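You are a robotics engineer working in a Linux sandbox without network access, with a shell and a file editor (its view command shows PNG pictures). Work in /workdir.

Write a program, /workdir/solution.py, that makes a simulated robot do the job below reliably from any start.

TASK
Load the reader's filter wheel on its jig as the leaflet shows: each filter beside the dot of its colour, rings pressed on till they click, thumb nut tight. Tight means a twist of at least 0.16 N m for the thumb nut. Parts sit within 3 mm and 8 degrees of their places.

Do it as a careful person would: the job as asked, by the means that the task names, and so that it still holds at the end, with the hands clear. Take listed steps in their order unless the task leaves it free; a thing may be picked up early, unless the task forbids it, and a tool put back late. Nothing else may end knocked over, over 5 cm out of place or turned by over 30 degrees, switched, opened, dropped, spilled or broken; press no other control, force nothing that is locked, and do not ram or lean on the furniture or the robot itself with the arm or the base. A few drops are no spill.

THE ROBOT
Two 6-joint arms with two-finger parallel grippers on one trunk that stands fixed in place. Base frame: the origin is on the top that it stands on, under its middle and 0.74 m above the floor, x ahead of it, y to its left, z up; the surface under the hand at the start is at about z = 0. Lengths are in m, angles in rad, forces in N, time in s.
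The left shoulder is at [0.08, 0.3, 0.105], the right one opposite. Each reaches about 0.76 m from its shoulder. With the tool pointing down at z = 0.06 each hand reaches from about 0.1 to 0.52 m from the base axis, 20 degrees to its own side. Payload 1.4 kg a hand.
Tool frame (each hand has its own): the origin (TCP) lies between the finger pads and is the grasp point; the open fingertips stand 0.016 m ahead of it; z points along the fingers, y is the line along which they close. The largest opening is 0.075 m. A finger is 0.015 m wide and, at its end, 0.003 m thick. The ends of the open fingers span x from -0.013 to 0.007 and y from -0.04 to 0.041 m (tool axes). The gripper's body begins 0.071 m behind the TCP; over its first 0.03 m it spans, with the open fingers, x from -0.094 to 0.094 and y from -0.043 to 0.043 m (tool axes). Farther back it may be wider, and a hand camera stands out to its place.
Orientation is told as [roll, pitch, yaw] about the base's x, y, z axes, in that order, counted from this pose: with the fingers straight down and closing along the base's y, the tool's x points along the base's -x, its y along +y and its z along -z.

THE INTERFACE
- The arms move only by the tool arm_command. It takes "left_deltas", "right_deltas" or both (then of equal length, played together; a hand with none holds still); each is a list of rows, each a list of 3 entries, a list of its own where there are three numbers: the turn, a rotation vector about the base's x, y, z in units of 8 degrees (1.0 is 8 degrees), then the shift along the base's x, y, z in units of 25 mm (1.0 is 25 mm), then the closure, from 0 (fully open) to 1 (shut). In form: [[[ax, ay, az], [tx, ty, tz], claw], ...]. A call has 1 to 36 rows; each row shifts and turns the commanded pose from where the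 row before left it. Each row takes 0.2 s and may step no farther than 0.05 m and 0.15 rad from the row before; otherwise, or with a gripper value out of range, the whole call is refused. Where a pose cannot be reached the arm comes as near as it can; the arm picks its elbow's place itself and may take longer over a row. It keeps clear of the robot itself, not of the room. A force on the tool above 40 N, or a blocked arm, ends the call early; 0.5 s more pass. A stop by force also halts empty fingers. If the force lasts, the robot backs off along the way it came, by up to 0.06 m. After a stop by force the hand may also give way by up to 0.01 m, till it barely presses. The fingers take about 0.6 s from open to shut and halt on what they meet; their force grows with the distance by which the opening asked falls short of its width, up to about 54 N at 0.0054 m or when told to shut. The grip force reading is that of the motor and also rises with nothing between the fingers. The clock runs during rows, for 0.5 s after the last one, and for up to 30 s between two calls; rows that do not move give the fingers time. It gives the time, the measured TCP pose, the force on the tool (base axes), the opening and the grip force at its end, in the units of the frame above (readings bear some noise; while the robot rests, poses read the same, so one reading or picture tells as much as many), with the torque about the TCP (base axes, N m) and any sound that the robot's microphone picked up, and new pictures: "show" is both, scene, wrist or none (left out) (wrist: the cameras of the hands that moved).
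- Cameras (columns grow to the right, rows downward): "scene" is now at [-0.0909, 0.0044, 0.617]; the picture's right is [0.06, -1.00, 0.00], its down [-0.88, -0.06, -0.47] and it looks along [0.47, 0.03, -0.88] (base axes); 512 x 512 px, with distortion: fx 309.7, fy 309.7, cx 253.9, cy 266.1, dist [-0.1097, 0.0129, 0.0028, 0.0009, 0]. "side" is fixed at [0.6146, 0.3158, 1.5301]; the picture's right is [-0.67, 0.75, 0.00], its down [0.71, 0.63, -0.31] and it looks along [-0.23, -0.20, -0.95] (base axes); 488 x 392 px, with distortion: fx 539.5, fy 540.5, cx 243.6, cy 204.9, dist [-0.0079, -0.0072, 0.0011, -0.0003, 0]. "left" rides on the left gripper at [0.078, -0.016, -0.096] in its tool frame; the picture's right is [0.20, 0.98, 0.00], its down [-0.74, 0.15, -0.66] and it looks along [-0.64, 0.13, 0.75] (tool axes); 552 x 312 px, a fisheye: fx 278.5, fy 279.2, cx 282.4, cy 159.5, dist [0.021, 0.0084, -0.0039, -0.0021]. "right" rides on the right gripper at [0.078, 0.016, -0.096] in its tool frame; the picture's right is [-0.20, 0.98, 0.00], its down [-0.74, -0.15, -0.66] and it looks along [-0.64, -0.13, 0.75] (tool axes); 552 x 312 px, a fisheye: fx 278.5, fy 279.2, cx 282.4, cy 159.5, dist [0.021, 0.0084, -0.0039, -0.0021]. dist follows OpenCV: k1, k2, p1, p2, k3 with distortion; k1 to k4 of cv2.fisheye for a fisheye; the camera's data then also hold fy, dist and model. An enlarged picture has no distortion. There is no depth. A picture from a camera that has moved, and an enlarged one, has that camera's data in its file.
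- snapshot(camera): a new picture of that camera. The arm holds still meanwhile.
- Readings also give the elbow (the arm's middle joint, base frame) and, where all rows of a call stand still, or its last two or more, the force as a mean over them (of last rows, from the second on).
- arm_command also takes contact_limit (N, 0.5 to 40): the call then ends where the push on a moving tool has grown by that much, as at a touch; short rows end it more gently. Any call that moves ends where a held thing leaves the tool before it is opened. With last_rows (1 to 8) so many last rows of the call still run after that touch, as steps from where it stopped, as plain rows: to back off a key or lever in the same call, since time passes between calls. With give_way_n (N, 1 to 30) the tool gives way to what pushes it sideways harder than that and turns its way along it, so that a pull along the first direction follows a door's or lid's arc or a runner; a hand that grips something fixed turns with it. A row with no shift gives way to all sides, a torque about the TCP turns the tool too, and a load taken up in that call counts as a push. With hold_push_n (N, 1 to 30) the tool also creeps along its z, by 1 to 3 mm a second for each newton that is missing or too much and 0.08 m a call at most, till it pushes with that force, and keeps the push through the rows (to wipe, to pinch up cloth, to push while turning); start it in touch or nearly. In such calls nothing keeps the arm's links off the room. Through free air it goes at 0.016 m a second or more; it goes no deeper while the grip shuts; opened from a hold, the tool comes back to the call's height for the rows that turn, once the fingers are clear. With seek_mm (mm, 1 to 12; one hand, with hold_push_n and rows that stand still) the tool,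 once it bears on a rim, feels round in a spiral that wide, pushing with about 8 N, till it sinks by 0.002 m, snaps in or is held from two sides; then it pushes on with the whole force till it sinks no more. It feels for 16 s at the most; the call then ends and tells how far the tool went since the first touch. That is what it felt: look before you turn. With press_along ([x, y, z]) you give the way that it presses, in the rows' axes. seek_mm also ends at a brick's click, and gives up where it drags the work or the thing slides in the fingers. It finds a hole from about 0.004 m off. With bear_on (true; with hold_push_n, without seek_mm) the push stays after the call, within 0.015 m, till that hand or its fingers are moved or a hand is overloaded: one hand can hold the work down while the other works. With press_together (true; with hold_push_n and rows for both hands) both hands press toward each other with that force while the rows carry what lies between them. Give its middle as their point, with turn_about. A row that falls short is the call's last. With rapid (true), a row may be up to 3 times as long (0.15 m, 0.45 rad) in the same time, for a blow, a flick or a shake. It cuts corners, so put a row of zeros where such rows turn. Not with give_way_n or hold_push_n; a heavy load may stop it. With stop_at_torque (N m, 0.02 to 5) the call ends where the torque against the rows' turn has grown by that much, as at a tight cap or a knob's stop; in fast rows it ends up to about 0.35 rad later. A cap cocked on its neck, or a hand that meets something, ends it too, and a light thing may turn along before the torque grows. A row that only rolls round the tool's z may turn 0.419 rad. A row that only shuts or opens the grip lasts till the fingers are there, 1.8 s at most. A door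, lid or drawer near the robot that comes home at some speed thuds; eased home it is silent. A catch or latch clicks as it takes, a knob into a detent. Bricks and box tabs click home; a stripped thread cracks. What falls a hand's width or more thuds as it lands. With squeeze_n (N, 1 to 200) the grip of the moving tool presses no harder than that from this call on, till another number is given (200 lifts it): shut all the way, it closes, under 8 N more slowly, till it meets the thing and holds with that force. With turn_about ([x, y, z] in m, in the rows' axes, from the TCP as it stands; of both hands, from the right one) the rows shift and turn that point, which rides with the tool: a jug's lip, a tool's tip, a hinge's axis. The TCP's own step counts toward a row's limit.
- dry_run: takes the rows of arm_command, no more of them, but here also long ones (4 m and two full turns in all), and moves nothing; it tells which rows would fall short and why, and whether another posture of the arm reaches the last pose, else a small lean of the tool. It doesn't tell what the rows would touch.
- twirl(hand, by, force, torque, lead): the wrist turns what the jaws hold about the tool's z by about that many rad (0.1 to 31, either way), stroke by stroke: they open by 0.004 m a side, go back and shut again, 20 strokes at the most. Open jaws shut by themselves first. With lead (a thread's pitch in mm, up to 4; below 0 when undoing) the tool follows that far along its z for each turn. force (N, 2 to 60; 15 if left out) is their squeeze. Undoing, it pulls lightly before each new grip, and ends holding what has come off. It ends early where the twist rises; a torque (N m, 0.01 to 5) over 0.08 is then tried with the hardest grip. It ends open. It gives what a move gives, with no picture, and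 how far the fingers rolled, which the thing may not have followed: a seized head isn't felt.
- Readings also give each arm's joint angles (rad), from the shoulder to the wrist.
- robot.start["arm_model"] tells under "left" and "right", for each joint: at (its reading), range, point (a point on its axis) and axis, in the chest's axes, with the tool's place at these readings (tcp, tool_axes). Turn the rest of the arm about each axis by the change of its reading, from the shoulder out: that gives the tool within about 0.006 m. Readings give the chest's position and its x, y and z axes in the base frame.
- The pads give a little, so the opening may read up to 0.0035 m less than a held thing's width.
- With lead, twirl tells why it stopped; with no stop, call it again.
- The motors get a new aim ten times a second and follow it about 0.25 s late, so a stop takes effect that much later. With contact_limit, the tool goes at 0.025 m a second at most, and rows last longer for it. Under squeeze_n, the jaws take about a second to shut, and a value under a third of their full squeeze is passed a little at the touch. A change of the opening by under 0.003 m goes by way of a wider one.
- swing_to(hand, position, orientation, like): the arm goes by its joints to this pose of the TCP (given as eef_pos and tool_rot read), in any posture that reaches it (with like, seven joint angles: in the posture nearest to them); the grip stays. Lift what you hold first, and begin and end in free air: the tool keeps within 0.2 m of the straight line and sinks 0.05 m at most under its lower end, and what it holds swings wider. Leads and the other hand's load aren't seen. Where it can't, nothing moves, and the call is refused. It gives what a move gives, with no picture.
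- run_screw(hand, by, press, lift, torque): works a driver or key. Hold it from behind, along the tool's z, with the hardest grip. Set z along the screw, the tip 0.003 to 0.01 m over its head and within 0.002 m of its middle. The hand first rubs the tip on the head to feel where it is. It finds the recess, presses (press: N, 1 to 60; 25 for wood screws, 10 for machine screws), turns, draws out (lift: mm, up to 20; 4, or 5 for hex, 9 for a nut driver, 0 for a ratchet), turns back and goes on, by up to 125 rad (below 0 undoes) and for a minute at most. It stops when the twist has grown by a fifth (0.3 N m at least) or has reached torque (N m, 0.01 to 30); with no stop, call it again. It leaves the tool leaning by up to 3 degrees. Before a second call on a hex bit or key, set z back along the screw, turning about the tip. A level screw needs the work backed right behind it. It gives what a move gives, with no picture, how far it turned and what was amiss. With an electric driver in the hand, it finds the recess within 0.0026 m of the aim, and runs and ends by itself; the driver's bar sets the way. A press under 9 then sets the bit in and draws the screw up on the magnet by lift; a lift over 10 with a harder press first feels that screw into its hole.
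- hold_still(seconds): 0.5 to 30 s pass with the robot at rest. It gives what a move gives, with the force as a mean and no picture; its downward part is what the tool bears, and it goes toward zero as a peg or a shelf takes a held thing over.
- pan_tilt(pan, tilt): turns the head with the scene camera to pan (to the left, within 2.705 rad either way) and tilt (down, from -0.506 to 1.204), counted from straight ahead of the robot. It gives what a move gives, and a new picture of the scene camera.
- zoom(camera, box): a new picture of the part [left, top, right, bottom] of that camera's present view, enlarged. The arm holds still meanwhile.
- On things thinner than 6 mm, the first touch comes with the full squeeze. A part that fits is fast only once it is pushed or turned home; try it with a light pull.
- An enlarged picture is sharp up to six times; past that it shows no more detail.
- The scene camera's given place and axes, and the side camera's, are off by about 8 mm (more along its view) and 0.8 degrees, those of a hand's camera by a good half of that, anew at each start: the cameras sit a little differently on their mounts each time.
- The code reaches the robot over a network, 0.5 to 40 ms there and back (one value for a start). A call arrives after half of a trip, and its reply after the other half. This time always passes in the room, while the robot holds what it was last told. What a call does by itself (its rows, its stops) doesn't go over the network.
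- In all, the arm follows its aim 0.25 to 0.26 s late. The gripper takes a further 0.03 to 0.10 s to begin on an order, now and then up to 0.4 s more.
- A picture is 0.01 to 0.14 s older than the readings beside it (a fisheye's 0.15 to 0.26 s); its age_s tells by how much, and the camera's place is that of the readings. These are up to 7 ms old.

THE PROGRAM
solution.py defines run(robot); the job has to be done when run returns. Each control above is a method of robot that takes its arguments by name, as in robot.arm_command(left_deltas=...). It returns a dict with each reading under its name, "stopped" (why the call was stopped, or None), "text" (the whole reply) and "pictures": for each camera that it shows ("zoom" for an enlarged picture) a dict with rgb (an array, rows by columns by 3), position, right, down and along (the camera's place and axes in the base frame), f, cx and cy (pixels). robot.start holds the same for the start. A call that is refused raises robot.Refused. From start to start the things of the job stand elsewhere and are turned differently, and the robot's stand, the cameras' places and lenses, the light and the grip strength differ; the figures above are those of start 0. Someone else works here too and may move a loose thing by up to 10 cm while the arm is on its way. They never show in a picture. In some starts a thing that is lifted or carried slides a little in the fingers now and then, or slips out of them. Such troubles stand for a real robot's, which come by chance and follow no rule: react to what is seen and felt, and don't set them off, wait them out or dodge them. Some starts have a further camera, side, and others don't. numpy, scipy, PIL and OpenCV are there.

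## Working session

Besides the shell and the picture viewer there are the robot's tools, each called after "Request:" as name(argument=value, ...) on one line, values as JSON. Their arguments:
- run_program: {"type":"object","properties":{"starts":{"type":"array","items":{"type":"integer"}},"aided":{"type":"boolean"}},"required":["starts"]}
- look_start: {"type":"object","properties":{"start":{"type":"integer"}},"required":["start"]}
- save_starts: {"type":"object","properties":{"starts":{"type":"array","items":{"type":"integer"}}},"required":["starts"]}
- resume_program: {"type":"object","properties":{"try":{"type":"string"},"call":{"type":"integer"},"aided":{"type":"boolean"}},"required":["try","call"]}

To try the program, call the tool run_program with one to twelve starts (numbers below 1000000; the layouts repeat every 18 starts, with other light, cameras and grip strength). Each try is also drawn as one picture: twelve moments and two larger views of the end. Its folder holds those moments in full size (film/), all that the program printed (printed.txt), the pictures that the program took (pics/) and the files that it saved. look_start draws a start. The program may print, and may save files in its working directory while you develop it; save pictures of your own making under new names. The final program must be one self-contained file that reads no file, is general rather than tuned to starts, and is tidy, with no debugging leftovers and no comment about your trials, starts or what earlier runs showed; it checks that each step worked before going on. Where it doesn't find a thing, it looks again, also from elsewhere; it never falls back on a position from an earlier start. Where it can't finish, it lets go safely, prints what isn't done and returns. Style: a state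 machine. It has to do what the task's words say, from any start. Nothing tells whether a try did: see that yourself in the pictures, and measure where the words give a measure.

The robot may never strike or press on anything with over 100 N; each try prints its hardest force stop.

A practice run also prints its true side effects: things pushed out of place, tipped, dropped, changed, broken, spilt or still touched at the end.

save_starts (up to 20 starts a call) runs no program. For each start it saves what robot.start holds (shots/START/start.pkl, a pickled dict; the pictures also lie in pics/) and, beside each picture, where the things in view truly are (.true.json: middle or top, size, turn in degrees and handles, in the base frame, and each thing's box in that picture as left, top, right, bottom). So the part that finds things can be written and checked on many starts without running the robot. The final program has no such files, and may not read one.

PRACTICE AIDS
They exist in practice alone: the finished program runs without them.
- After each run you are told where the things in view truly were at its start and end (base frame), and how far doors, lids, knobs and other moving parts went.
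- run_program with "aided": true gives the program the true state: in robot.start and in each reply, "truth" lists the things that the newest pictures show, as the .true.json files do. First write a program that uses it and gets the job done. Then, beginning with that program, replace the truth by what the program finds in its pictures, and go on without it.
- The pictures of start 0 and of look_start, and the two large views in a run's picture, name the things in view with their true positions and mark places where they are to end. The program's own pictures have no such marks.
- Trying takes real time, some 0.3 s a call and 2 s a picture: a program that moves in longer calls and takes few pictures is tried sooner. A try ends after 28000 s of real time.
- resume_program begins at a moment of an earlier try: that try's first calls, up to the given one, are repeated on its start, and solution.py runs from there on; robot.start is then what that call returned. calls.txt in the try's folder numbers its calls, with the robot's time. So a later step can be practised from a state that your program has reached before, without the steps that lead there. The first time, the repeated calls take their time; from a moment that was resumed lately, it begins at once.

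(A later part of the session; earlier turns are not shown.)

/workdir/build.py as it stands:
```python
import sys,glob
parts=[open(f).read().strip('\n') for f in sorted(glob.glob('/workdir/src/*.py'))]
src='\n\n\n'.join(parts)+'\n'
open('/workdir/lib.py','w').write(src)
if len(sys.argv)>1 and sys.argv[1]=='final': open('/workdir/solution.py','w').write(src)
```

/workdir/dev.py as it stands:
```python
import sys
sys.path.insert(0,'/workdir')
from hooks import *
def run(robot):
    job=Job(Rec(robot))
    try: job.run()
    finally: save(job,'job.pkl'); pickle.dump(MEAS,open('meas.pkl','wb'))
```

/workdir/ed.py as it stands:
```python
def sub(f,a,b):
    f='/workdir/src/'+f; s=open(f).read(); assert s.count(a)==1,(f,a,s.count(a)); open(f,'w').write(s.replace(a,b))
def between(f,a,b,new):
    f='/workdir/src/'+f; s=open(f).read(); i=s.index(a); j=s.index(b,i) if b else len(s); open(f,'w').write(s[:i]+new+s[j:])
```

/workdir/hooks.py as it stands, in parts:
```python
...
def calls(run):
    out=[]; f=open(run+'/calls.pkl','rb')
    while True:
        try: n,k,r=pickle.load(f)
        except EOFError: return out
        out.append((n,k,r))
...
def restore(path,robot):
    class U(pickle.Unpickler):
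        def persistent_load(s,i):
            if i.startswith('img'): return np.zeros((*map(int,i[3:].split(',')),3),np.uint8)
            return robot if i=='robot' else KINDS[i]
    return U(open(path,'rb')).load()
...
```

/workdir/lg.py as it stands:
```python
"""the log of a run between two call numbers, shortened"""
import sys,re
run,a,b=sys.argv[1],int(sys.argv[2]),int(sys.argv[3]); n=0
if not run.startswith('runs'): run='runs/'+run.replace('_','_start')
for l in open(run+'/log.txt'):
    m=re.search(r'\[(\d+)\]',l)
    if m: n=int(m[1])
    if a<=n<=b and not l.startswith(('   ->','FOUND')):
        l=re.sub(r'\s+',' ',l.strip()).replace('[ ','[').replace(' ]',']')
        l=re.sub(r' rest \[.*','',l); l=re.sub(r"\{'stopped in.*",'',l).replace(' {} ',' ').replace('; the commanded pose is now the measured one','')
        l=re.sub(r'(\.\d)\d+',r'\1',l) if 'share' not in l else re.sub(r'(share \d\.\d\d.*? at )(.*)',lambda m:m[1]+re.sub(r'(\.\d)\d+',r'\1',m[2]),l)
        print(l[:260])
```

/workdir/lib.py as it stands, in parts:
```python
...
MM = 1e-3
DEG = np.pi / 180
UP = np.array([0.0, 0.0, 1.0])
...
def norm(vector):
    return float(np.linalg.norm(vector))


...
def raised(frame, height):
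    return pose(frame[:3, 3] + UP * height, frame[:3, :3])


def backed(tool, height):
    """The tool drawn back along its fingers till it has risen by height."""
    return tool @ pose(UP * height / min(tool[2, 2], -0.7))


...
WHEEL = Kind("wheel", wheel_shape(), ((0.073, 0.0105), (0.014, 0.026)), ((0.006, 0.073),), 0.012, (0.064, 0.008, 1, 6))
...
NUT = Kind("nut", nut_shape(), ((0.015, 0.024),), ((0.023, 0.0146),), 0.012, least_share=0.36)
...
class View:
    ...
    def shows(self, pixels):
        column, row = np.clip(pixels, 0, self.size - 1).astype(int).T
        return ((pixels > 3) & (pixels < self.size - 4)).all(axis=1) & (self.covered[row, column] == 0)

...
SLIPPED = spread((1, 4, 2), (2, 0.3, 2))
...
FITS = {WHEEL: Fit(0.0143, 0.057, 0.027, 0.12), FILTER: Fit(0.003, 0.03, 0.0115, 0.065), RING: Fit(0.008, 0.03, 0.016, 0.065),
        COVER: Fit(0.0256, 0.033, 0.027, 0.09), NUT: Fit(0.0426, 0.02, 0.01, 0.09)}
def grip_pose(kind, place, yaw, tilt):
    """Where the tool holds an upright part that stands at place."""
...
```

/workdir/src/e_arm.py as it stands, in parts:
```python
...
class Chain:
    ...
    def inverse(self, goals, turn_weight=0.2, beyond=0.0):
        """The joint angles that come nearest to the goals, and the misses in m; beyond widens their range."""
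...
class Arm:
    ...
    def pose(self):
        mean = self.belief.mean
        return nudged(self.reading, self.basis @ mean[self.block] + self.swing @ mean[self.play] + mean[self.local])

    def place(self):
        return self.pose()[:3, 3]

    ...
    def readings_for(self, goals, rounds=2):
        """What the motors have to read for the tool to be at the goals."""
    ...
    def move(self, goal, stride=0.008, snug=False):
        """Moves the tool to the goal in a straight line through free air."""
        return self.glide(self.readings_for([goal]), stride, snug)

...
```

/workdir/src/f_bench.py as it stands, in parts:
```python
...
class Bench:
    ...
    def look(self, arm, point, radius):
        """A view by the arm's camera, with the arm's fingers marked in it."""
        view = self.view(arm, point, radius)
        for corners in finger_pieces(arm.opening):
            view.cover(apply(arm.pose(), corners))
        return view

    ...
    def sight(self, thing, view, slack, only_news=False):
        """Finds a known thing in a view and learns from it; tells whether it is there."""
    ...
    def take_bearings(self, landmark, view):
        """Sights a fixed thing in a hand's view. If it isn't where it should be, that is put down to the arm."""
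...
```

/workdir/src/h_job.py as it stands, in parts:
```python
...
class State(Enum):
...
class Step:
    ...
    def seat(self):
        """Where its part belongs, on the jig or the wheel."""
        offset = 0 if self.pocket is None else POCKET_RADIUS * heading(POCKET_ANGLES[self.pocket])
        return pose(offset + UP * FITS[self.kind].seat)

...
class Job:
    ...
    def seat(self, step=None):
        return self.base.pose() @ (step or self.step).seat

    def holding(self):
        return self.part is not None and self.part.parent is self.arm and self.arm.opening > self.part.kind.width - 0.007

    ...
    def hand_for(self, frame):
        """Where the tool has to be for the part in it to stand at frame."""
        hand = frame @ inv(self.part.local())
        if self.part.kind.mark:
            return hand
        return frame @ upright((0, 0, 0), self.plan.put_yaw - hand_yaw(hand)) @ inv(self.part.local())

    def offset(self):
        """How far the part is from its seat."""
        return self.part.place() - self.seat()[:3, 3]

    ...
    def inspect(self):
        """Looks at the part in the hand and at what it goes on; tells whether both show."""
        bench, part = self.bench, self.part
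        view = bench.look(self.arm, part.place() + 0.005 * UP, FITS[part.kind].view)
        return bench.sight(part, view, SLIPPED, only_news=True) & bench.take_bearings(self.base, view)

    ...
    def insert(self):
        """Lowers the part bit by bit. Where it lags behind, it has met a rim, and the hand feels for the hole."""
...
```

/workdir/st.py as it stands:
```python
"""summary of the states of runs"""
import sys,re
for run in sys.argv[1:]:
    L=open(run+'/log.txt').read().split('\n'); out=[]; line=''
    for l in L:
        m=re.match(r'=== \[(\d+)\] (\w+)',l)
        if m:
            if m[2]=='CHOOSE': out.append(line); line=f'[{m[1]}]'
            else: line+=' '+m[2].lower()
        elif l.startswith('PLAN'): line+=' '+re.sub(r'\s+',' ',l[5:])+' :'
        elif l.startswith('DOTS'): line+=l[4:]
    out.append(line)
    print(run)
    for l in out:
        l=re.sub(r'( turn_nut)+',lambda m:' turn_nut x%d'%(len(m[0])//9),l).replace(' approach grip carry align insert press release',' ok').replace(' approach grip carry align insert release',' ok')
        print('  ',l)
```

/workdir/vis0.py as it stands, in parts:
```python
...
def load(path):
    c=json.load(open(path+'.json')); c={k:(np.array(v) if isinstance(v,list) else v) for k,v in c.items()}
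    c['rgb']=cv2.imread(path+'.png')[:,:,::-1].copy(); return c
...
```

```bash
cd /workdir && python3 - <<'E'
from ed import *
between('h_job.py','''    def inspect(self):''','''    def insert(self):''','''    def inspect(self):
        """Looks at the part in the hand and at what it goes on; tells whether the part shows."""
        bench, part = self.bench, self.part
        view = bench.look(self.arm, part.place() + 0.005 * UP, FITS[part.kind].view)
        seen = bench.sight(part, view, SLIPPED, only_news=True)
        bench.take_bearings(self.base, view)
        return seen

    def align(self):
        """Brings the part down to its gate, right above its seat."""
        fit, arm = FITS[self.part.kind], self.arm
        stops = [((0, 0, fit.gate), 0.8 * MM)]
        if self.part.kind is WHEEL and self.offset()[2] > fit.gate + 0.01:
            # The stud passes the flat side of the wheel's bore first.
            stops[:0] = [((MM, 0, fit.hover), MM), ((MM, 0, fit.gate), 3 * MM)]
        seen, sure = self.inspect(), arm.has_bearings
        for aim, tolerance in stops:
            for leeway in np.array([0, 0.1, 0.3, 0.5, 0.8, 1.7]) * MM:
                goal = self.seat() @ pose(aim)
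                miss = self.part.place() - goal[:3, 3]
                if seen and sure and norm(miss[:2]) < tolerance + leeway and abs(miss[2]) < 3 * MM:
                    break
                goal = goal if seen and sure else raised(self.part.pose(), 0.005)
                if not arm.move(self.hand_for(goal), snug=True) or not self.holding():
                    return State.RECOVER
                seen, sure = self.inspect(), sure or arm.has_bearings
            else:
                return State.SET_DOWN
        return State.START_NUT if self.part.kind is NUT else State.INSERT

''')
E
python3 build.py && cp dev.py solution.py
```

```text
(no output)
```

Request:
run_program(starts=[1,2,4,5,6,7])

```text
start 1: the program ran to its end; ended at 963 s after 461 calls; force stops 0; side effects: none; picture: runs/032_start1/film.png
truly, at the start (base frame, m): filter wheel middle [0.176, 0.142, 0.013], turned -55.0 degrees; purple filter middle [0.316, -0.239, 0.009], turned -112.0 degrees; blue filter middle [0.28, -0.133, 0.009], turned 58.0 degrees; green filter middle [0.468, -0.243, 0.009], turned -4.0 degrees; yellow filter middle [0.237, -0.3, 0.009], turned 43.0 degrees; orange filter middle [0.337, -0.295, 0.009], turned 162.0 degrees; red filter middle [0.337, -0.147, 0.009], turned -169.0 degrees; dust cover middle [0.373, 0.325, 0.009], turned -83.0 degrees; retaining ring middle [0.438, -0.093, 0.008], turned -37.0 degrees; retaining ring middle [0.393, -0.213, 0.008], turned -81.0 degrees; retaining ring middle [0.409, -0.281, 0.008], turned -93.0 degrees; retaining ring middle [0.458, -0.17, 0.008], turned 11.0 degrees; retaining ring middle [0.593, -0.242, 0.008], turned 79.0 degrees; retaining ring middle [0.475, -0.306, 0.008],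 turned 40.0 degrees; thumb nut middle [0.328, 0.122, 0.012], turned -58.0 degrees; red sample tube middle [0.268, -0.431, 0.065], turned -90.0 degrees
truly, at the end (base frame, m): filter wheel middle [0.387, 0.02, 0.027], turned -90.0 degrees; purple filter middle [0.386, -0.031, 0.026], turned -93.0 degrees; blue filter middle [0.431, -0.006, 0.026], turned 78.0 degrees; green filter middle [0.432, 0.046, 0.026], turned 26.0 degrees; yellow filter middle [0.387, 0.072, 0.026], turned 113.0 degrees; orange filter middle [0.342, 0.047, 0.026], turned -148.0 degrees; red filter middle [0.342, -0.005, 0.026], turned -150.0 degrees; dust cover middle [0.373, 0.325, 0.009], turned -83.0 degrees; retaining ring middle [0.386, -0.032, 0.03], turned -88.0 degrees; retaining ring middle [0.432, -0.006, 0.03], turned -52.0 degrees; retaining ring middle [0.387, 0.072, 0.03], turned -43.0 degrees; retaining ring middle [0.342, 0.047, 0.03], turned 41.0 degrees; retaining ring middle [0.432, 0.046, 0.03], turned 59.0 degrees; retaining ring middle [0.341, -0.005, 0.03], turned 90.0 degrees; thumb nut middle [0.328, 0.122, 0.012], turned -58.0 degrees; blue sample tube middle [0.268, -0.557, 0.065], turned -90.0 degrees
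Not done: ring at pocket 4, cover, nut

start 2: the program ran to its end; ended at 872 s after 421 calls; force stops 0; side effects: none; picture: runs/032_start2/film.png
truly, at the start (base frame, m): filter wheel middle [0.227, 0.161, 0.013], turned 76.0 degrees; purple filter middle [0.302, -0.154, 0.009], turned -29.0 degrees; blue filter middle [0.225, 0.037, 0.009], turned -126.0 degrees; green filter middle [0.324, -0.314, 0.009], turned -68.0 degrees; yellow filter middle [0.224, -0.308, 0.009], turned -148.0 degrees; orange filter middle [0.139, -0.118, 0.009], turned 96.0 degrees; red filter middle [0.276, -0.093, 0.009], turned 175.0 degrees; dust cover middle [0.403, 0.338, 0.009], turned -90.0 degrees; retaining ring middle [0.376, -0.09, 0.008], turned -101.0 degrees; retaining ring middle [0.398, -0.198, 0.008], turned -109.0 degrees; retaining ring middle [0.312, -0.24, 0.008], turned 32.0 degrees; retaining ring middle [0.438, -0.123, 0.008], turned -83.0 degrees; retaining ring middle [0.511, -0.24, 0.008], turned -6.0 degrees; retaining ring middle [0.478, -0.361, 0.008], turned -76.0 degrees; thumb nut middle [0.362, 0.186, 0.012], turned -166.0 degrees; red sample tube middle [0.268, -0.431, 0.065], turned -90.0 degrees
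truly, at the end (base frame, m): filter wheel middle [0.387, 0.02, 0.027], turned -90.0 degrees; purple filter middle [0.386, -0.032, 0.026], turned -19.0 degrees; blue filter middle [0.431, -0.006, 0.026], turned -106.0 degrees; green filter middle [0.431, 0.046, 0.026], turned -28.0 degrees; yellow filter middle [0.387, 0.072, 0.026], turned -68.0 degrees; orange filter middle [0.341, 0.046, 0.026], turned 136.0 degrees; red filter middle [0.341, -0.006, 0.026], turned -175.0 degrees; dust cover middle [0.403, 0.338, 0.009], turned -90.0 degrees; retaining ring middle [0.432, 0.046, 0.03], turned -91.0 degrees; retaining ring middle [0.386, -0.032, 0.03], turned -109.0 degrees; retaining ring middle [0.341, -0.006, 0.03], turned 71.0 degrees; retaining ring middle [0.432, -0.006, 0.03], turned -84.0 degrees; retaining ring middle [0.387, 0.072, 0.03], turned 34.0 degrees; retaining ring middle [0.342, 0.046, 0.03], turned -17.0 degrees; thumb nut middle [0.362, 0.186, 0.012], turned -166.0 degrees; tube block middle [0.267, -0.495, 0.025], turned -90.0 degrees
Not done: ring at pocket 4, cover, nut

start 4: the program ran to its end; ended at 925 s after 430 calls; force stops 1, the hardest at 40 N; side effects: none; picture: runs/032_start4/film.png
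truly, at the start (base frame, m): filter wheel middle [0.205, 0.227, 0.013], turned -87.0 degrees; purple filter middle [0.316, -0.233, 0.009], turned 0.0 degrees; blue filter middle [0.181, -0.038, 0.009], turned 160.0 degrees; green filter middle [0.251, -0.368, 0.009], turned -125.0 degrees; yellow filter middle [0.211, -0.279, 0.009], turned -59.0 degrees; orange filter middle [0.106, -0.2, 0.009], turned -95.0 degrees; red filter middle [0.261, -0.151, 0.009], turned -23.0 degrees; dust cover middle [0.424, 0.24, 0.009], turned -96.0 degrees; retaining ring middle [0.33, -0.107, 0.008], turned -116.0 degrees; retaining ring middle [0.414, -0.223, 0.008], turned -174.0 degrees; retaining ring middle [0.36, -0.336, 0.008], turned 59.0 degrees; retaining ring middle [0.459, -0.135, 0.008], turned -22.0 degrees; retaining ring middle [0.601, -0.244, 0.008], turned -149.0 degrees; retaining ring middle [0.485, -0.33, 0.008], turned 16.0 degrees; thumb nut middle [0.487, 0.051, 0.012], turned -88.0 degrees; red sample tube middle [0.268, -0.431, 0.065], turned -90.0 degrees
truly, at the end (base frame, m): filter wheel middle [0.387, 0.02, 0.027], turned -90.0 degrees; purple filter middle [0.387, -0.032, 0.026], turned 30.0 degrees; blue filter middle [0.433, -0.005, 0.026], turned -170.0 degrees; green filter middle [0.432, 0.047, 0.026], turned -5.0 degrees; yellow filter middle [0.387, 0.072, 0.026], turned 22.0 degrees; orange filter middle [0.342, 0.046, 0.026], turned -76.0 degrees; red filter middle [0.342, -0.006, 0.026], turned -13.0 degrees; dust cover middle [0.387, 0.02, 0.049], turned -126.0 degrees; retaining ring middle [0.388, -0.032, 0.03], turned -106.0 degrees; retaining ring middle [0.342, -0.006, 0.03], turned -134.0 degrees; retaining ring middle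 [0.433, -0.006, 0.03], turned 89.0 degrees; retaining ring middle [0.342, 0.046, 0.03], turned 8.0 degrees; retaining ring middle [0.432, 0.046, 0.03], turned -139.0 degrees; retaining ring middle [0.387, 0.072, 0.03], turned 65.0 degrees; thumb nut middle [0.387, 0.02, 0.069], turned -154.0 degrees; blue sample tube middle [0.268, -0.557, 0.065], turned -90.0 degrees
The filter wheel is loaded.

start 5: the program ran to its end; ended at 892 s after 418 calls; force stops 0; side effects: none; picture: runs/032_start5/film.png
truly, at the start (base frame, m): filter wheel middle [0.316, 0.212, 0.013], turned -72.0 degrees; purple filter middle [0.251, -0.137, 0.009], turned -130.0 degrees; blue filter middle [0.227, 0.046, 0.009], turned -102.0 degrees; green filter middle [0.238, -0.316, 0.009], turned 22.0 degrees; yellow filter middle [0.221, -0.186, 0.009], turned 174.0 degrees; orange filter middle [0.103, -0.182, 0.009], turned 95.0 degrees; red filter middle [0.272, -0.009, 0.009], turned 69.0 degrees; dust cover middle [0.523, 0.378, 0.009], turned -25.0 degrees; retaining ring middle [0.345, -0.09, 0.008], turned 124.0 degrees; retaining ring middle [0.33, -0.207, 0.008], turned 70.0 degrees; retaining ring middle [0.397, -0.23, 0.008], turned -85.0 degrees; retaining ring middle [0.467, -0.116, 0.008], turned 156.0 degrees; retaining ring middle [0.478, -0.19, 0.008], turned -128.0 degrees; retaining ring middle [0.528, -0.292, 0.008], turned -133.0 degrees; thumb nut middle [0.466, 0.161, 0.012], turned 55.0 degrees; red sample tube middle [0.268, -0.431, 0.065], turned -90.0 degrees
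truly, at the end (base frame, m): filter wheel middle [0.387, 0.02, 0.027], turned -90.0 degrees; purple filter middle [0.387, -0.032, 0.026], turned -130.0 degrees; blue filter middle [0.432, -0.006, 0.026], turned -82.0 degrees; green filter middle [0.432, 0.046, 0.026], turned 32.0 degrees; yellow filter middle [0.386, 0.072, 0.026], turned -157.0 degrees; orange filter middle [0.341, 0.045, 0.026], turned 115.0 degrees; red filter middle [0.341, -0.007, 0.026], turned 68.0 degrees; dust cover middle [0.387, 0.019, 0.049], turned -75.0 degrees; retaining ring middle [0.432, 0.046, 0.03], turned 163.0 degrees; retaining ring middle [0.342, -0.007, 0.03], turned 99.0 degrees; retaining ring middle [0.432, -0.006, 0.03], turned -75.0 degrees; retaining ring middle [0.387, -0.032, 0.03], turned 147.0 degrees; retaining ring middle [0.386, 0.072, 0.03], turned -83.0 degrees; retaining ring middle [0.341, 0.045, 0.03], turned -84.0 degrees; thumb nut middle [0.387, 0.02, 0.069], turned 52.0 degrees; blue sample tube middle [0.268, -0.557, 0.065], turned -90.0 degrees
The filter wheel is loaded.

start 6: the program ran to its end; ended at 882 s after 436 calls; force stops 0; side effects: none; picture: runs/032_start6/film.png
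truly, at the start (base frame, m): filter wheel middle [0.253, 0.225, 0.013], turned -52.0 degrees; purple filter middle [0.207, -0.08, 0.009], turned 22.0 degrees; blue filter middle [0.289, -0.062, 0.009], turned -82.0 degrees; green filter middle [0.342, -0.371, 0.009], turned 101.0 degrees; yellow filter middle [0.207, -0.328, 0.009], turned 141.0 degrees; orange filter middle [0.125, -0.18, 0.009], turned -43.0 degrees; red filter middle [0.252, -0.146, 0.009], turned -140.0 degrees; dust cover middle [0.562, 0.389, 0.009], turned -44.0 degrees; retaining ring middle [0.324, -0.153, 0.008], turned -86.0 degrees; retaining ring middle [0.395, -0.183, 0.008], turned -102.0 degrees; retaining ring middle [0.409, -0.252, 0.008], turned -74.0 degrees; retaining ring middle [0.415, -0.118, 0.008], turned 106.0 degrees; retaining ring middle [0.497, -0.26, 0.008], turned 169.0 degrees; retaining ring middle [0.585, -0.291, 0.008], turned -163.0 degrees; thumb nut middle [0.425, 0.171, 0.012], turned 43.0 degrees; red sample tube middle [0.268, -0.431, 0.065], turned -90.0 degrees
truly, at the end (base frame, m): filter wheel middle [0.387, 0.02, 0.027], turned -90.0 degrees; purple filter middle [0.387, -0.031, 0.026], turned -8.0 degrees; blue filter middle [0.432, -0.006, 0.026], turned -91.0 degrees; green filter middle [0.432, 0.046, 0.026], turned -180.0 degrees; yellow filter middle [0.387, 0.072, 0.026], turned -129.0 degrees; orange filter middle [0.342, 0.046, 0.026], turned -24.0 degrees; red filter middle [0.342, -0.006, 0.026], turned -130.0 degrees; dust cover middle [0.387, 0.02, 0.049], turned -94.0 degrees; retaining ring middle [0.342, 0.046, 0.03], turned -66.0 degrees; retaining ring middle [0.342, -0.006, 0.03], turned -72.0 degrees; retaining ring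 middle [0.387, 0.072, 0.03], turned -34.0 degrees; retaining ring middle [0.387, -0.032, 0.03], turned 86.0 degrees; retaining ring middle [0.432, -0.006, 0.03], turned -170.0 degrees; retaining ring middle [0.432, 0.046, 0.03], turned -93.0 degrees; thumb nut middle [0.454, 0.155, 0.012], turned 63.0 degrees; tube block middle [0.267, -0.495, 0.025], turned -90.0 degrees
Not done: nut

start 7: the program ran to its end; ended at 898 s after 426 calls; force stops 0; side effects: none; picture: runs/032_start7/film.png
truly, at the start (base frame, m): filter wheel middle [0.26, 0.251, 0.013], turned -42.0 degrees; purple filter middle [0.293, -0.184, 0.009], turned 76.0 degrees; blue filter middle [0.218, -0.089, 0.009], turned 136.0 degrees; green filter middle [0.299, -0.32, 0.009], turned -50.0 degrees; yellow filter middle [0.236, -0.236, 0.009], turned -60.0 degrees; orange filter middle [0.345, -0.24, 0.009], turned -93.0 degrees; red filter middle [0.258, 0.013, 0.009], turned 71.0 degrees; dust cover middle [0.464, 0.37, 0.009], turned 93.0 degrees; retaining ring middle [0.329, -0.11, 0.008], turned -63.0 degrees; retaining ring middle [0.408, -0.225, 0.008], turned -96.0 degrees; retaining ring middle [0.359, -0.362, 0.008], turned -68.0 degrees; retaining ring middle [0.403, -0.123, 0.008], turned 39.0 degrees; retaining ring middle [0.526, -0.284, 0.008], turned -22.0 degrees; retaining ring middle [0.475, -0.181, 0.008], turned 51.0 degrees; thumb nut middle [0.428, 0.133, 0.012], turned -176.0 degrees; red sample tube middle [0.268, -0.431, 0.065], turned -90.0 degrees
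truly, at the end (base frame, m): filter wheel middle [0.387, 0.02, 0.027], turned -90.0 degrees; purple filter middle [0.387, -0.032, 0.026], turned 86.0 degrees; blue filter middle [0.433, -0.006, 0.026], turned 166.0 degrees; yellow filter middle [0.387, 0.072, 0.026], turned -10.0 degrees; orange filter middle [0.342, 0.046, 0.026], turned -53.0 degrees; red filter middle [0.342, -0.006, 0.026], turned 60.0 degrees; dust cover middle [0.387, 0.019, 0.049], turned 42.0 degrees; retaining ring middle [0.388, -0.032, 0.03], turned -54.0 degrees; retaining ring middle [0.342, -0.006, 0.03], turned -56.0 degrees; retaining ring middle [0.432, 0.046, 0.03], turned -18.0 degrees; retaining ring middle [0.342, 0.046, 0.03], turned 59.0 degrees; retaining ring middle [0.387, 0.072, 0.03], turned 27.0 degrees; retaining ring middle [0.433, -0.006, 0.03], turned 51.0 degrees; thumb nut middle [0.387, 0.02, 0.069], turned -179.0 degrees; blue sample tube middle [0.268, -0.557, 0.065], turned -90.0 degrees; blue sample tube middle [0.268, -0.515, 0.065], turned -90.0 degrees
The filter wheel is loaded.
```

```bash
cd /workdir; python3 st.py runs/032_start* | grep -v ": ok$" | cut -c1-220
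```

```text
runs/032_start1
    survey
   [54] read_dots ['red', 'purple', 'blue', 'green', 'yellow', 'orange']
   [240] ring at pocket 3 <- ring [ 395.8 -214.52 0.16] right cost 0.95 tilt 16 pick 10 put 20 cpu 4.0 : approach recover search
   [294] ring at pocket 4 <- ring [ 597.12 -244.52 -0.01] right cost 2.40 tilt 36 pick 60 put 70 cpu 1.1 : approach grip carry align set_down
   [325] ring at pocket 4 <- ring [ 320.43 -139.07 0. ] left cost 0.98 tilt 16 pick -60 put -50 cpu 1.7 : ok recover search
   [388] search
   [423] search
   [458] finish
runs/032_start2
    survey
   [58] read_dots ['red', 'purple', 'blue', 'green', 'yellow', 'orange']
   [281] ring at pocket 4 <- ring [379.22 -90.82 -0.01] left cost 1.21 tilt 16 pick -60 put -50 cpu 1.5 : ok recover search
   [348] search
   [383] search
   [418] finish
runs/032_start4
    survey
   [56] read_dots ['red', 'purple', 'blue', 'green', 'yellow', 'orange']
   [319] nut <- nut [490.02 49.85 -0.02] left cost 1.00 tilt 8 pick 0 put -10 cpu 1.4 : approach grip recover search
   [335] nut <- nut [489.46 49.98 -0.01] left cost 1.15 tilt 16 pick 10 put -10 cpu 1.7 : approach grip carry align start_nut turn_nut x13 finish
runs/032_start5
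    survey
   [56] read_dots ['red', 'purple', 'blue', 'green', 'yellow', 'orange']
   [254] ring at pocket 5 <- ring [ 481.58 -192.88 -0.01] right cost 0.96 tilt 20 pick 10 put 50 cpu 3.1 : approach
   [324] nut <- nut [469.52 159.88 -0.01] left cost 1.36 tilt 28 pick -20 put 20 cpu 1.5 : approach grip carry align start_nut turn_nut x13 finish
runs/032_start6
    survey
   [55] read_dots ['red', 'purple', 'blue', 'green', 'yellow', 'orange']
   [317] nut <- nut [427.75 170.31 -0.01] left cost 1.43 tilt 24 pick -20 put 20 cpu 1.0 : approach grip carry recover search
   [363] search
   [398] search
   [433] finish
runs/032_start7
    survey
   [54] read_dots ['red', 'purple', 'blue', 'green', 'yellow', 'orange']
   [330] nut <- nut [430.7 132.9 -0.01] left cost 1.21 tilt 20 pick -20 put 20 cpu 1.6 : approach grip carry align start_nut turn_nut x13 finish
```

```bash
cd /workdir && python3 lg.py 032_2 292 312 | cut -c1-200; echo; python3 lg.py 032_1 343 352 | cut -c1-200; echo; python3 lg.py 032_6 322 345 | cut -c1-230; python3 lg.py 032_4 322 328 | cut -c1-300; grep -n "force" runs/032_start4/log.txt | cut -c1-300
```

```text
[292] t=596.4 left rows 6 at [376.2 -88.7 49.6] yaw -60 lean 16.3 open 37.7 F [-1.7 2.8 -1.1] M [-0.0, -0.0, -0.0]
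[293] match ring share 0.62 n 91 at [377.3 -91.0 28.1] d [0.3 0.5 0.1] [-0.3 0.4 0.7]
[293] match ring share 0.62 n 91 at [377.3 -91.0 28.1] d [0.3 0.5 0.1] [-0.3 0.4 0.7]
=== [293] CARRY ring at pocket 4
[294] t=601.3 left rows 19 at [431.9 47.8 74.5] yaw -50 lean 16.7 open 37.7 F [0.1 -0.3 0.1] M [0.0, -0.0, -0.0]
=== [294] ALIGN ring at pocket 4
[295] match ring share 0.87 n 123 at [433.7 46.4 53.1] d [-0.0 0.6 0.3] [-0.4 0.1 0.2]
[295] match wheel share 0.80 n 113 at [388.4 19.3 15.2] d [0.1 0.0 -0.1] [-0.9 0.0 0.4]
OFF True [0.4 1.0 29.9] lean 0.4 held [3.4 -0.0 21.5]
[296] t=604.1 left rows 10 at [431.7 47.9 60.0] yaw -50 lean 16.5 open 37.7 F [2.3 -0.9 0.9] M [0.0, 0.0, 0.0]
[297] match ring share 0.82 n 117 at [432.6 45.9 38.8] d [-0.2 0.6 0.3] [-0.6 0.3 0.4]
[297] match wheel share 0.78 n 94 at [389.2 19.4 14.7] d [0.0 0.0 -0.1] [-0.1 0.0 -0.0]
OFF True [-1.0 0.4 15.8] lean 0.3 held [3.4 -0.0 21.5]
[298] t=606.7 left rows 9 at [432.5 47.4 60.8] yaw -50 lean 16.7 open 37.7 F [1.5 0.1 0.5] M [0.0, 0.0, -0.0]
[299] match ring share 0.85 n 120 at [433.6 45.4 39.6] d [-0.3 0.7 0.5] [-0.7 0.3 0.4]
[299] match wheel share 0.81 n 101 at [389.6 19.6 15.0] d [0.0 -0.0 -0.0] [0.3 0.2 0.2]
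OFF True [-0.4 -0.3 16.4] lean 0.3 held [3.4 -0.0 21.5]
OFFSET [-0.4 -0.3 16.4]
=== [299] INSERT ring at pocket 4
[300] t=608.8 left rows 6 at [432.1 46.9 51.5] yaw -50 lean 16.8 open 37.7 F [0.5 0.4 1.5] M [0.0, 0.0, 0.0]
[301] t=610.3 left rows 5 at [432.2 47.0 45.0] yaw -50 lean 16.8 open 37.7 F [-1.3 1.3 1.3] M [0.0, 0.0, -0.0]
[302] match ring share 0.86 n 115 at [433.9 44.7 23.3] d [-0.4 -0.2 0.0] [-0.1 -0.0 -0.1]
[302] match wheel share 0.70 n 62 at [388.9 19.4 14.6] d [-0.0 0.0 -0.1] [-0.3 0.1 -0.1]
[302] match wheel share 0.76 n 66 at [388.6 19.8 15.2] d [-0.6 0.4 -0.4] [-0.7 0.5 0.3]
OFF True [-0.4 -0.5 0.8] lean 0.2 held [3.4 -0.0 21.5]
OFFSET [-0.4 -0.5 0.8]
=== [302] PRESS ring at pocket 4
[303] t=613.2 left rows 8 {'hold_push_n': 8, 'press_along': [0, 0, -1]} at [431.8 46.4 43.0] yaw -50 lean 16.9 open 37.7 F [1.5 -0.4 10.] M [0.0, 0.0, -0.0] {'heard': 'snap'}
=== [303] RELEASE ring at pocket 4
[304] t=614.3 left rows 2 at [431.3 46.8 39.8] yaw -50 lean 16.5 open 44.7 F [0.6 0.2 2.6] M [0.0, 0.0, 0.0]
[305] t=616.1 left rows 6 at [431.0 45.3 63.3] yaw -50 lean 15.9 open 44.7 F [0.7 0. -1.5] M [-0.0, -0.0, -0.0]
[306] match wheel share 0.80 n 74 at [388.6 18.7 15.6] d [0.0 0.1 -0.2] [-0.7 -0.5 0.7]
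[306] match wheel share 0.83 n 76 at [388.5 18.9 15.8] d [-0. 0.2 -0.4] [-0.8 -0.4 0.9]
[307] t=618.6 left rows 5 at [429.9 44.5 75.6] yaw -51 lean 15.8 open 44.7 F [0.8 1.1 -0.7] M [0.0, -0.0, -0.0]
[308] match wheel share 0.80 n 74 at [388.4 18.6 15.8] d [0.1 0.2 -0.3] [-0.9 -0.7 0.9]
[308] match wheel share 0.81 n 75 at [388.3 18.6 15.9] d [0.0 0.3 -0.4] [-0.9 -0.6 1.1]
[309] t=621.1 left rows 5 at [428.5 44.2 89.1] yaw -51 lean 15.7 open 44.7 F [-0.2 -0.4 -0.8] M [0.0, -0.0, -0.0]
[310] match wheel share 0.82 n 75 at [388.0 18.8 15.8] d [0.1 0.3 -0.3] [-1.2 -0.5 1.0]
[310] match wheel share 0.84 n 76 at [388.0 18.8 16.] d [0.1 0.4 -0.4] [-1.3 -0.4 1.1]
OFFSET [0. 0. 0.]
=== [310] RECOVER ring at pocket 4
[311] t=623.2 left rows 2 at [428.9 44.0 89.8] yaw -51 lean 15.8 open 51.8 F [-1. 1.4 -1.2] M [-0.0, -0.0, 0.0]
[312] t=625.1 left rows 7 at [421.6 51.6 127.6] yaw -51 lean 15.6 open 51.8 F [0.5 0. -1.8] M [0.0, 0.0, 0.0]
=== [312] SEARCH

[343] match ring share 0.84 n 88 at [434.1 44.2 22.3] d [-0.0 -0.4 -0.1] [0.1 -0.0 -0.3]
[343] match wheel share 0.66 n 59 at [388.6 18.9 14.7] d [0.0 0.0 -0.2] [-0.3 0.1 0.0]
[343] match wheel share 0.78 n 68 at [388.2 19.4 15.3] d [-0.8 0.5 -0.7] [-0.7 0.6 0.7]
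OFF True [-0.1 -0.1 0.0] lean 0.3 held [1.5 0.0 21.6]
OFFSET [-0.1 -0.1 0.0]
=== [343] PRESS ring at pocket 4
=== [343] RELEASE ring at pocket 4
[344] t=702.6 left rows 2 at [430.6 47.5 42.7] yaw -50 lean 16.4 open 45.4 F [-0.3 0.3 0.4] M [0.0, 0.0, 0.0]
[345] t=704.4 left rows 6 at [430.1 46.8 71.4] yaw -50 lean 16.3 open 45.4 F [-0.5 -0.5 -1.3] M [0.0, -0.0, -0.0]
[346] match wheel share 0.76 n 74 at [387.9 18.3 15.7] d [0.1 0.2 -0.3] [-1.0 -0.4 1.0]
[346] match wheel share 0.87 n 84 at [387.6 18.7 16.3] d [-0.3 0.5 -0.6] [-1.3 0.0 1.7]
[347] t=706.7 left rows 5 at [430.1 46.4 85.7] yaw -50 lean 16.4 open 45.4 F [-1.5 0.9 -1.2] M [0.0, -0.0, -0.0]
[348] match wheel share 0.80 n 80 at [387.8 18.8 15.4] d [0.1 0.2 -0.3] [-1.1 0.0 0.8]
[348] match wheel share 0.82 n 81 at [387.6 19.0 15.7] d [0.1 0.4 -0.4] [-1.3 0.2 1.1]
[349] t=709.2 left rows 5 at [430.4 47.1 100.9] yaw -50 lean 16.5 open 45.4 F [2.4 -1.6 1.4] M [-0.0, 0.0, 0.0]
[350] match wheel share 0.79 n 81 at [388.4 19.3 15.8] d [0.1 0.2 -0.2] [-0.5 0.5 1.1]
[350] match wheel share 0.82 n 84 at [388.2 19.5 16.1] d [0.0 0.4 -0.4] [-0.7 0.7 1.5]
OFFSET [0. 0. 0.]
=== [350] RECOVER ring at pocket 4
[351] t=711.1 left rows 2 at [430.2 46.9 101.6] yaw -50 lean 16.5 open 52.4 F [-2.1 0.9 -1.2] M [-0.0, 0.0, -0.0]
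[352] t=713.0 left rows 7 at [423.8 54.3 142.1] yaw -50 lean 16.6 open 52.4 F [-1.9 -0.7 -1.2] M [-0.0, -0.0, -0.0]
=== [352] SEARCH

[322] t=623.6 left rows 6 at [422.3 172.8 30.0] yaw -20 lean 23.9 open 42.4 F [0.1 0.3 0.6] M [-0.0, 0.0, 0.0]
[323] t=624.8 left rows 2 at [421.9 172.0 29.6] yaw -20 lean 23.8 open 28.8 F [-2.2 1.1 1.3] M [-0.0, -0.0, 0.0]
[324] t=626.5 left rows 6 at [421.7 171.8 56.1] yaw -20 lean 23.5 open 28.8 F [-0.7 -0.1 -1.4] M [-0.0, -0.0, -0.0]
[325] match nut share 0.60 n 53 at [426.7 169.7 26.8] d [-0.2 -0.4 0.0] [-0.3 0. 0.3]
[325] match nut share 0.61 n 54 at [426.8 169.7 26.7] d [-0.2 -0.4 0.0] [-0.3 -0.0 0.2]
=== [325] CARRY nut
[326] t=629.5 left rows 32 at [389.3 157.2 138.6] yaw -14 lean 21.7 open 0.2 F [2.4 -2.3 1.1] M [0.0, 0.0, 0.0] stopped in row 10 (left hand): the held thing left the tool 
=== [326] RECOVER nut
[327] t=630.7 left rows 2 at [389.2 156.9 138.5] yaw -14 lean 21.7 open 42.4 F [-0.7 0.3 0.2] M [-0.0, 0.0, -0.0]
[328] t=632.6 left rows 7 at [375.6 159.9 179.4] yaw -15 lean 21.8 open 42.4 F [-0.1 0.3 -0.7] M [-0.0, -0.0, 0.0]
=== [328] SEARCH
[329] t=640.2 left rows 35 at [-5.1 664.0 210.7] yaw 100 lean 30.3 open 42.4 F [-0.8 1. 1.3] M [0.0, -0.0, 0.0]
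[335] match filter share 0.49 n 81 at [440.2 148.9 0.6] d [0.0 0.1 -0.] [1.8 2.4 0.6]
[338] t=651.4 left rows 29 at [359.7 297.8 208.1] yaw -0 lean 30.0 open 42.4 F [0.3 0.5 -0.3] M [0.0, 0.0, 0.0]
[339] t=658.0 right rows 30 at [360.5 -300.3 207.6] yaw 0 lean 29.9 open 44.6 F [2. 0.7 2.2] M [-0.0, -0.0, -0.0]
[341] match ring share 0.48 n 94 at [463.8 155.8 0.1] d [-0.0 -0.1 -0.] [0.4 -0.6 0.1]
[322] t=676.0 left rows 12 at [497.0 42.8 54.3] yaw -0 lean 8.8 open 43.0 F [3.6 -2. 1.] M [-0.2, -0.3, 0.0]
[323] match nut share 0.48 n 61 at [496.4 45.6 1.0] d [0.1 -0.1 0.0] [-0.5 0.5 0.9]
[323] match nut share 0.50 n 63 at [496.2 45.6 1.2] d [0.1 -0.0 -0.0] [-0.7 0.5 1.1]
=== [323] GRIP nut
[324] t=678.6 left rows 6 at [481.8 52.2 28.4] yaw -0 lean 5.5 open 43.0 F [3.1 -2.5 0.] M [0.0, 0.0, 0.0]
=== [324] RECOVER nut
[325] t=679.5 left rows 2 at [481.2 51.4 28.4] yaw -0 lean 5.5 open 43.0 F [4.3 -2.2 1.3] M [0.0, 0.0, -0.0]
[326] t=681.7 left rows 8 at [498.5 36.1 66.6] yaw -1 lean 10.7 open 43.0 F [-7.8 4.2 -6.] M [-0.5, -0.7, 0.0]
=== [326] SEARCH
[327] t=683.7 left rows 43 at [535.2 34.0 145.9] yaw -0 lean 25.8 open 43.0 F [6. -3.9 2.7] M [0.0, -0.1, 0.0] stopped in row 7 (left hand): the force on the tool passed its limit at 40 N (the readings are from after the stop) {'stops so far': '1, the hardest 
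[328] match nut share 0.73 n 96 at [490.2 49.9 -1.] d [0.0 0.1 0.] [1.7 0.0 -1.]
760:[327] t=683.7 left rows 43 {} at [535.28  34.04 145.93] yaw -0 lean 25.8 open 43.0 F [ 6.  -3.9  2.7] M [0.0, -0.1, 0.05] stopped in row 7 (left hand): the force on the tool passed its limit at 40 N (the readings are from after the stop); the commanded pose is now the measured one {'stops so far
```

```bash
cd /workdir && python3 lg.py 032_4 319 345 | cut -c1-230; ls runs/032_start4/ runs/032_start4/film; cat shots/4/pics/*scene*.true.json | python3 -c "
import sys,json
for t in json.load(sys.stdin)['things']:
    if 'leaflet' in t['name'] or 'jig' in t['name']: print(t)"
```

```text
[319] match wheel share 0.81 n 111 at [388.5 18.1 14.3] d [0.0 -0.0 -0.2] [-0.8 -0.6 -0.4]
[319] match cover share 0.94 n 176 at [389.2 18.9 40.0] d [-0.1 -0.3 -0.] [-0.2 0.1 -0.2]
OFFSET [-0.1 0.0 -0.2]
=== [319] CHOOSE
PLAN nut <- nut [490.0 49.8 -0.0] left cost 1.0 tilt 8 pick 0 put -10 cpu 1.4
=== [319] APPROACH nut
[320] t=672.6 left rows 19 at [509.6 31.5 96.9] yaw -0 lean 15.9 open 43.0 F [-2.6 2.4 -5.9] M [-0.5, -0.7, 0.0]
[321] match nut share 0.84 n 103 at [497.0 44.8 2.4] d [0.0 0.0 -0.0] [6.9 -4.9 2.4]
[321] match nut share 0.86 n 106 at [496.7 44.9 1.] d [0.0 0.0 -0.1] [-0.4 -0.2 0.9]
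[322] t=676.0 left rows 12 at [497.0 42.8 54.3] yaw -0 lean 8.8 open 43.0 F [3.6 -2. 1.] M [-0.2, -0.3, 0.0]
[323] match nut share 0.48 n 61 at [496.4 45.6 1.0] d [0.1 -0.1 0.0] [-0.5 0.5 0.9]
[323] match nut share 0.50 n 63 at [496.2 45.6 1.2] d [0.1 -0.0 -0.0] [-0.7 0.5 1.1]
=== [323] GRIP nut
[324] t=678.6 left rows 6 at [481.8 52.2 28.4] yaw -0 lean 5.5 open 43.0 F [3.1 -2.5 0.] M [0.0, 0.0, 0.0]
=== [324] RECOVER nut
[325] t=679.5 left rows 2 at [481.2 51.4 28.4] yaw -0 lean 5.5 open 43.0 F [4.3 -2.2 1.3] M [0.0, 0.0, -0.0]
[326] t=681.7 left rows 8 at [498.5 36.1 66.6] yaw -1 lean 10.7 open 43.0 F [-7.8 4.2 -6.] M [-0.5, -0.7, 0.0]
=== [326] SEARCH
[327] t=683.7 left rows 43 at [535.2 34.0 145.9] yaw -0 lean 25.8 open 43.0 F [6. -3.9 2.7] M [0.0, -0.1, 0.0] stopped in row 7 (left hand): the force on the tool passed its limit at 40 N (the readings are from after the stop) {'s
[328] match nut share 0.73 n 96 at [490.2 49.9 -1.] d [0.0 0.1 0.] [1.7 0.0 -1.]
=== [335] CHOOSE
PLAN nut <- nut [489.4 49.9 -0.0] left cost 1.1 tilt 16 pick 10 put -10 cpu 1.7
=== [335] APPROACH nut
[336] t=694.6 left rows 17 at [456.9 48.3 99.2] yaw 10 lean 14.3 open 43.0 F [-5.2 2.5 -2.4] M [-0.0, -0.0, 0.0] {'stops so far': '1, the hardest at 40 N'}
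[337] match nut share 0.86 n 100 at [489.7 50.7 -1.6] d [0.1 0.3 -0.6] [0.2 0.7 -1.6]
[337] match nut share 0.83 n 101 at [490.0 50.1 -0.7] d [0.0 0.1 0.1] [0.5 0.1 -0.6]
[338] t=698.1 left rows 13 at [480.7 52.3 54.8] yaw 10 lean 14.9 open 43.0 F [4.2 -2.7 0.] M [0.0, 0.0, 0.0] {'stops so far': '1, the hardest at 40 N'}
[339] match nut share 0.46 n 52 at [489.7 49.8 0.9] d [-0.3 0.0 0.4] [0.2 -0.1 1.0]
[339] match nut share 0.46 n 52 at [489.8 49.9 0.8] d [-0.2 0.0 0.1] [0.3 -0.0 0.9]
=== [339] GRIP nut
[340] t=700.3 left rows 6 at [482.1 51.8 28.2] yaw 10 lean 15.1 open 43.0 F [-1.3 0.5 -0.9] M [0.0, -0.0, 0.0] {'stops so far': '1, the hardest at 40 N'}
[341] t=701.4 left rows 3 at [483.8 49.8 29.7] yaw 10 lean 15.7 open 43.0 F [-2.4 2.4 0.1] M [0.0, 0.0, -0.0] {'stops so far': '1, the hardest at 40 N'}
[342] t=702.6 left rows 3 at [483.4 48.9 29.7] yaw 10 lean 15.7 open 43.0 F [-2.3 1.7 -0.4] M [-0.0, -0.0, -0.0] {'stops so far': '1, the hardest at 40 N'}
[343] t=703.7 left rows 2 at [484.1 48.3 30.0] yaw 10 lean 15.7 open 28.2 F [-1.9 2.1 0.6] M [0.0, -0.0, -0.0] {'stops so far': '1, the hardest at 40 N'}
[344] t=705.4 left rows 6 at [483.2 46.9 57.5] yaw 10 lean 15.7 open 28.2 F [1. -0.1 -0.9] M [0.0, -0.0, -0.0] {'stops so far': '1, the hardest at 40 N'}
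[345] match nut share 0.38 n 33 at [487.6 47.8 26.7] d [0.2 -1.1 -0.0] [-1.1 -0.0 -0.6]
[345] match nut share 0.40 n 34 at [488.2 48.1 26.5] d [0.1 -1.6 0.0] [-0.5 0.2 -0.8]
=== [345] CARRY nut
runs/032_start4/:
calls.pkl
calls.txt
ck118.pkl
ck139.pkl
ck156.pkl
ck174.pkl
ck193.pkl
ck217.pkl
ck238.pkl
ck256.pkl
ck26.pkl
ck278.pkl
ck297.pkl
ck319.pkl
ck335.pkl
ck56.pkl
ck59.pkl
ck77.pkl
ck96.pkl
clutter.png
film
film.png
job.pkl
log.txt
meas.pkl
ov
pics
printed.txt
solution.py

runs/032_start4/film:
00_0s.png
01_21s.png
02_47s.png
03_89s.png
04_149s.png
05_226s.png
06_327s.png
07_455s.png
08_639s.png
09_689s.png
10_809s.png
11_925s.png
```

```bash
cd /workdir && python3 - <<'E'
from hooks import *
c=calls('runs/032_start4'); m=c[0][2]['arm_model']['left']; print(np.array(m['range'])/DEG)
for n in (317,318,320,322,324,325,326,327,336,338,340,341):
    r=c[n][2]; print(n,c[n][0],np.array(r['left_joint angles'])/DEG,r['left_elbow'],r['left_ft_torque'])
j=restore('runs/032_start4/ck319.pkl',None); a=j.bench.arms[0]; print(j.bench.belief.mean[a.block]/np.r_[[DEG]*12,[MM]*3])
g=grip_pose(NUT,np.array([.49,.05,0]),0,8*DEG)
for f in (g,raised(g,.028),backed(g,.07)):
    q,miss=a.chain.inverse(a.readings_for([f])); print(q/DEG,miss)
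print(c[327][2]['text'][:600])
E
```

```text
[[-148.  173.]
 [ -88.  118.]
 [   0.    0.]
 [   2.  175.]
 [ -88.   88.]
 [   2.  178.]
 [-118.  118.]]
317 arm_command [44.18 33.    0.   72.99 57.58 91.1   2.81] [0.1782, 0.1827, 0.3258] [0.01, 0.01, -0.03]
318 arm_command [44.29 33.    0.   65.78 64.57 91.1   2.92] [0.1755, 0.1853, 0.3283] [-0.02, 0.04, -0.01]
320 arm_command [32.6  51.62  0.   33.52 70.82 95.4  30.88] [0.2538, 0.1778, 0.2687] [-0.54, -0.78, 0.01]
322 arm_command [32.31 54.6   0.   37.3  71.62 95.4  30.48] [0.2558, 0.1739, 0.2574] [-0.25, -0.33, 0.02]
324 arm_command [32.2  52.71  0.   46.98 68.01 95.4  30.48] [0.2555, 0.176, 0.2635] [0.02, 0.05, 0.0]
325 arm_command [32.2  52.71  0.   46.98 68.01 95.4  30.48] [0.2555, 0.176, 0.2635] [0.02, 0.01, -0.01]
326 arm_command [32.72 53.57  0.   36.21 71.51 95.4  30.71] [0.2587, 0.1733, 0.2583] [-0.51, -0.74, 0.01]
327 arm_command [30.83 48.01  0.   30.08 67.49 96.03 30.48] [0.2444, 0.1904, 0.2825] [0.0, -0.1, 0.05]
336 arm_command [ 35.52  37.59   0.    57.18  66.58 101.53  43.2 ] [0.2046, 0.1957, 0.3146] [-0.05, -0.02, 0.0]
338 arm_command [ 33.69  41.08   0.    61.59  57.93 101.59  41.42] [0.2178, 0.1913, 0.3031] [0.0, 0.01, 0.03]
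340 arm_command [ 33.69  41.48   0.    66.92  52.02 101.59  41.48] [0.2226, 0.1941, 0.3024] [0.01, -0.02, 0.01]
341 arm_command [ 33.92  41.48   0.    66.52  51.8  101.87  41.48] [0.2229, 0.1901, 0.3033] [0.01, 0.02, -0.01]
[-0.72 -0.47 -0.3   8.33 -1.52  0.82  0.78  0.36  2.07  3.78  0.04 -0.77  0.22  1.64  2.53]
[[32.1  49.77 52.54 62.18 95.38 30.37]] [0.]
[[32.08 50.66 44.55 69.27 95.38 30.34]] [0.]
[[32.65 50.85 34.52 79.   95.44 30.91]] [0.]
time_s: 683.7
left_eef_pos: [0.5286, 0.0145, 0.1702]
left_tool_rot: [-0.253, -0.56, 0.1]
left_wrist_force: [6.0, -3.9, 2.7]
left_ft_torque: [0.0, -0.1, 0.05]
left_opening: 0.043
left_gripper_force: 0.1
left_joint angles: [0.538, 0.838, 0.0, 0.525, 1.178, 1.676, 0.532]
left_elbow: [0.2444, 0.1904, 0.2825]
right_eef_pos: [-0.0001, -0.6578, 0.2135]
right_tool_rot: [-0.049, -0.527, -1.677]
right_wrist_force: [0.1, 0.0, 0.3]
right_ft_torque: [0.04, -0.05, 0.03]
right_opening: 0.045
right_gripper_force: 0.0
right_joint angles: [-1.721, 0.072, 0.0, 1.438, 1.105, 1.599, -0.037]
right_elbow: [0.0526, -
```

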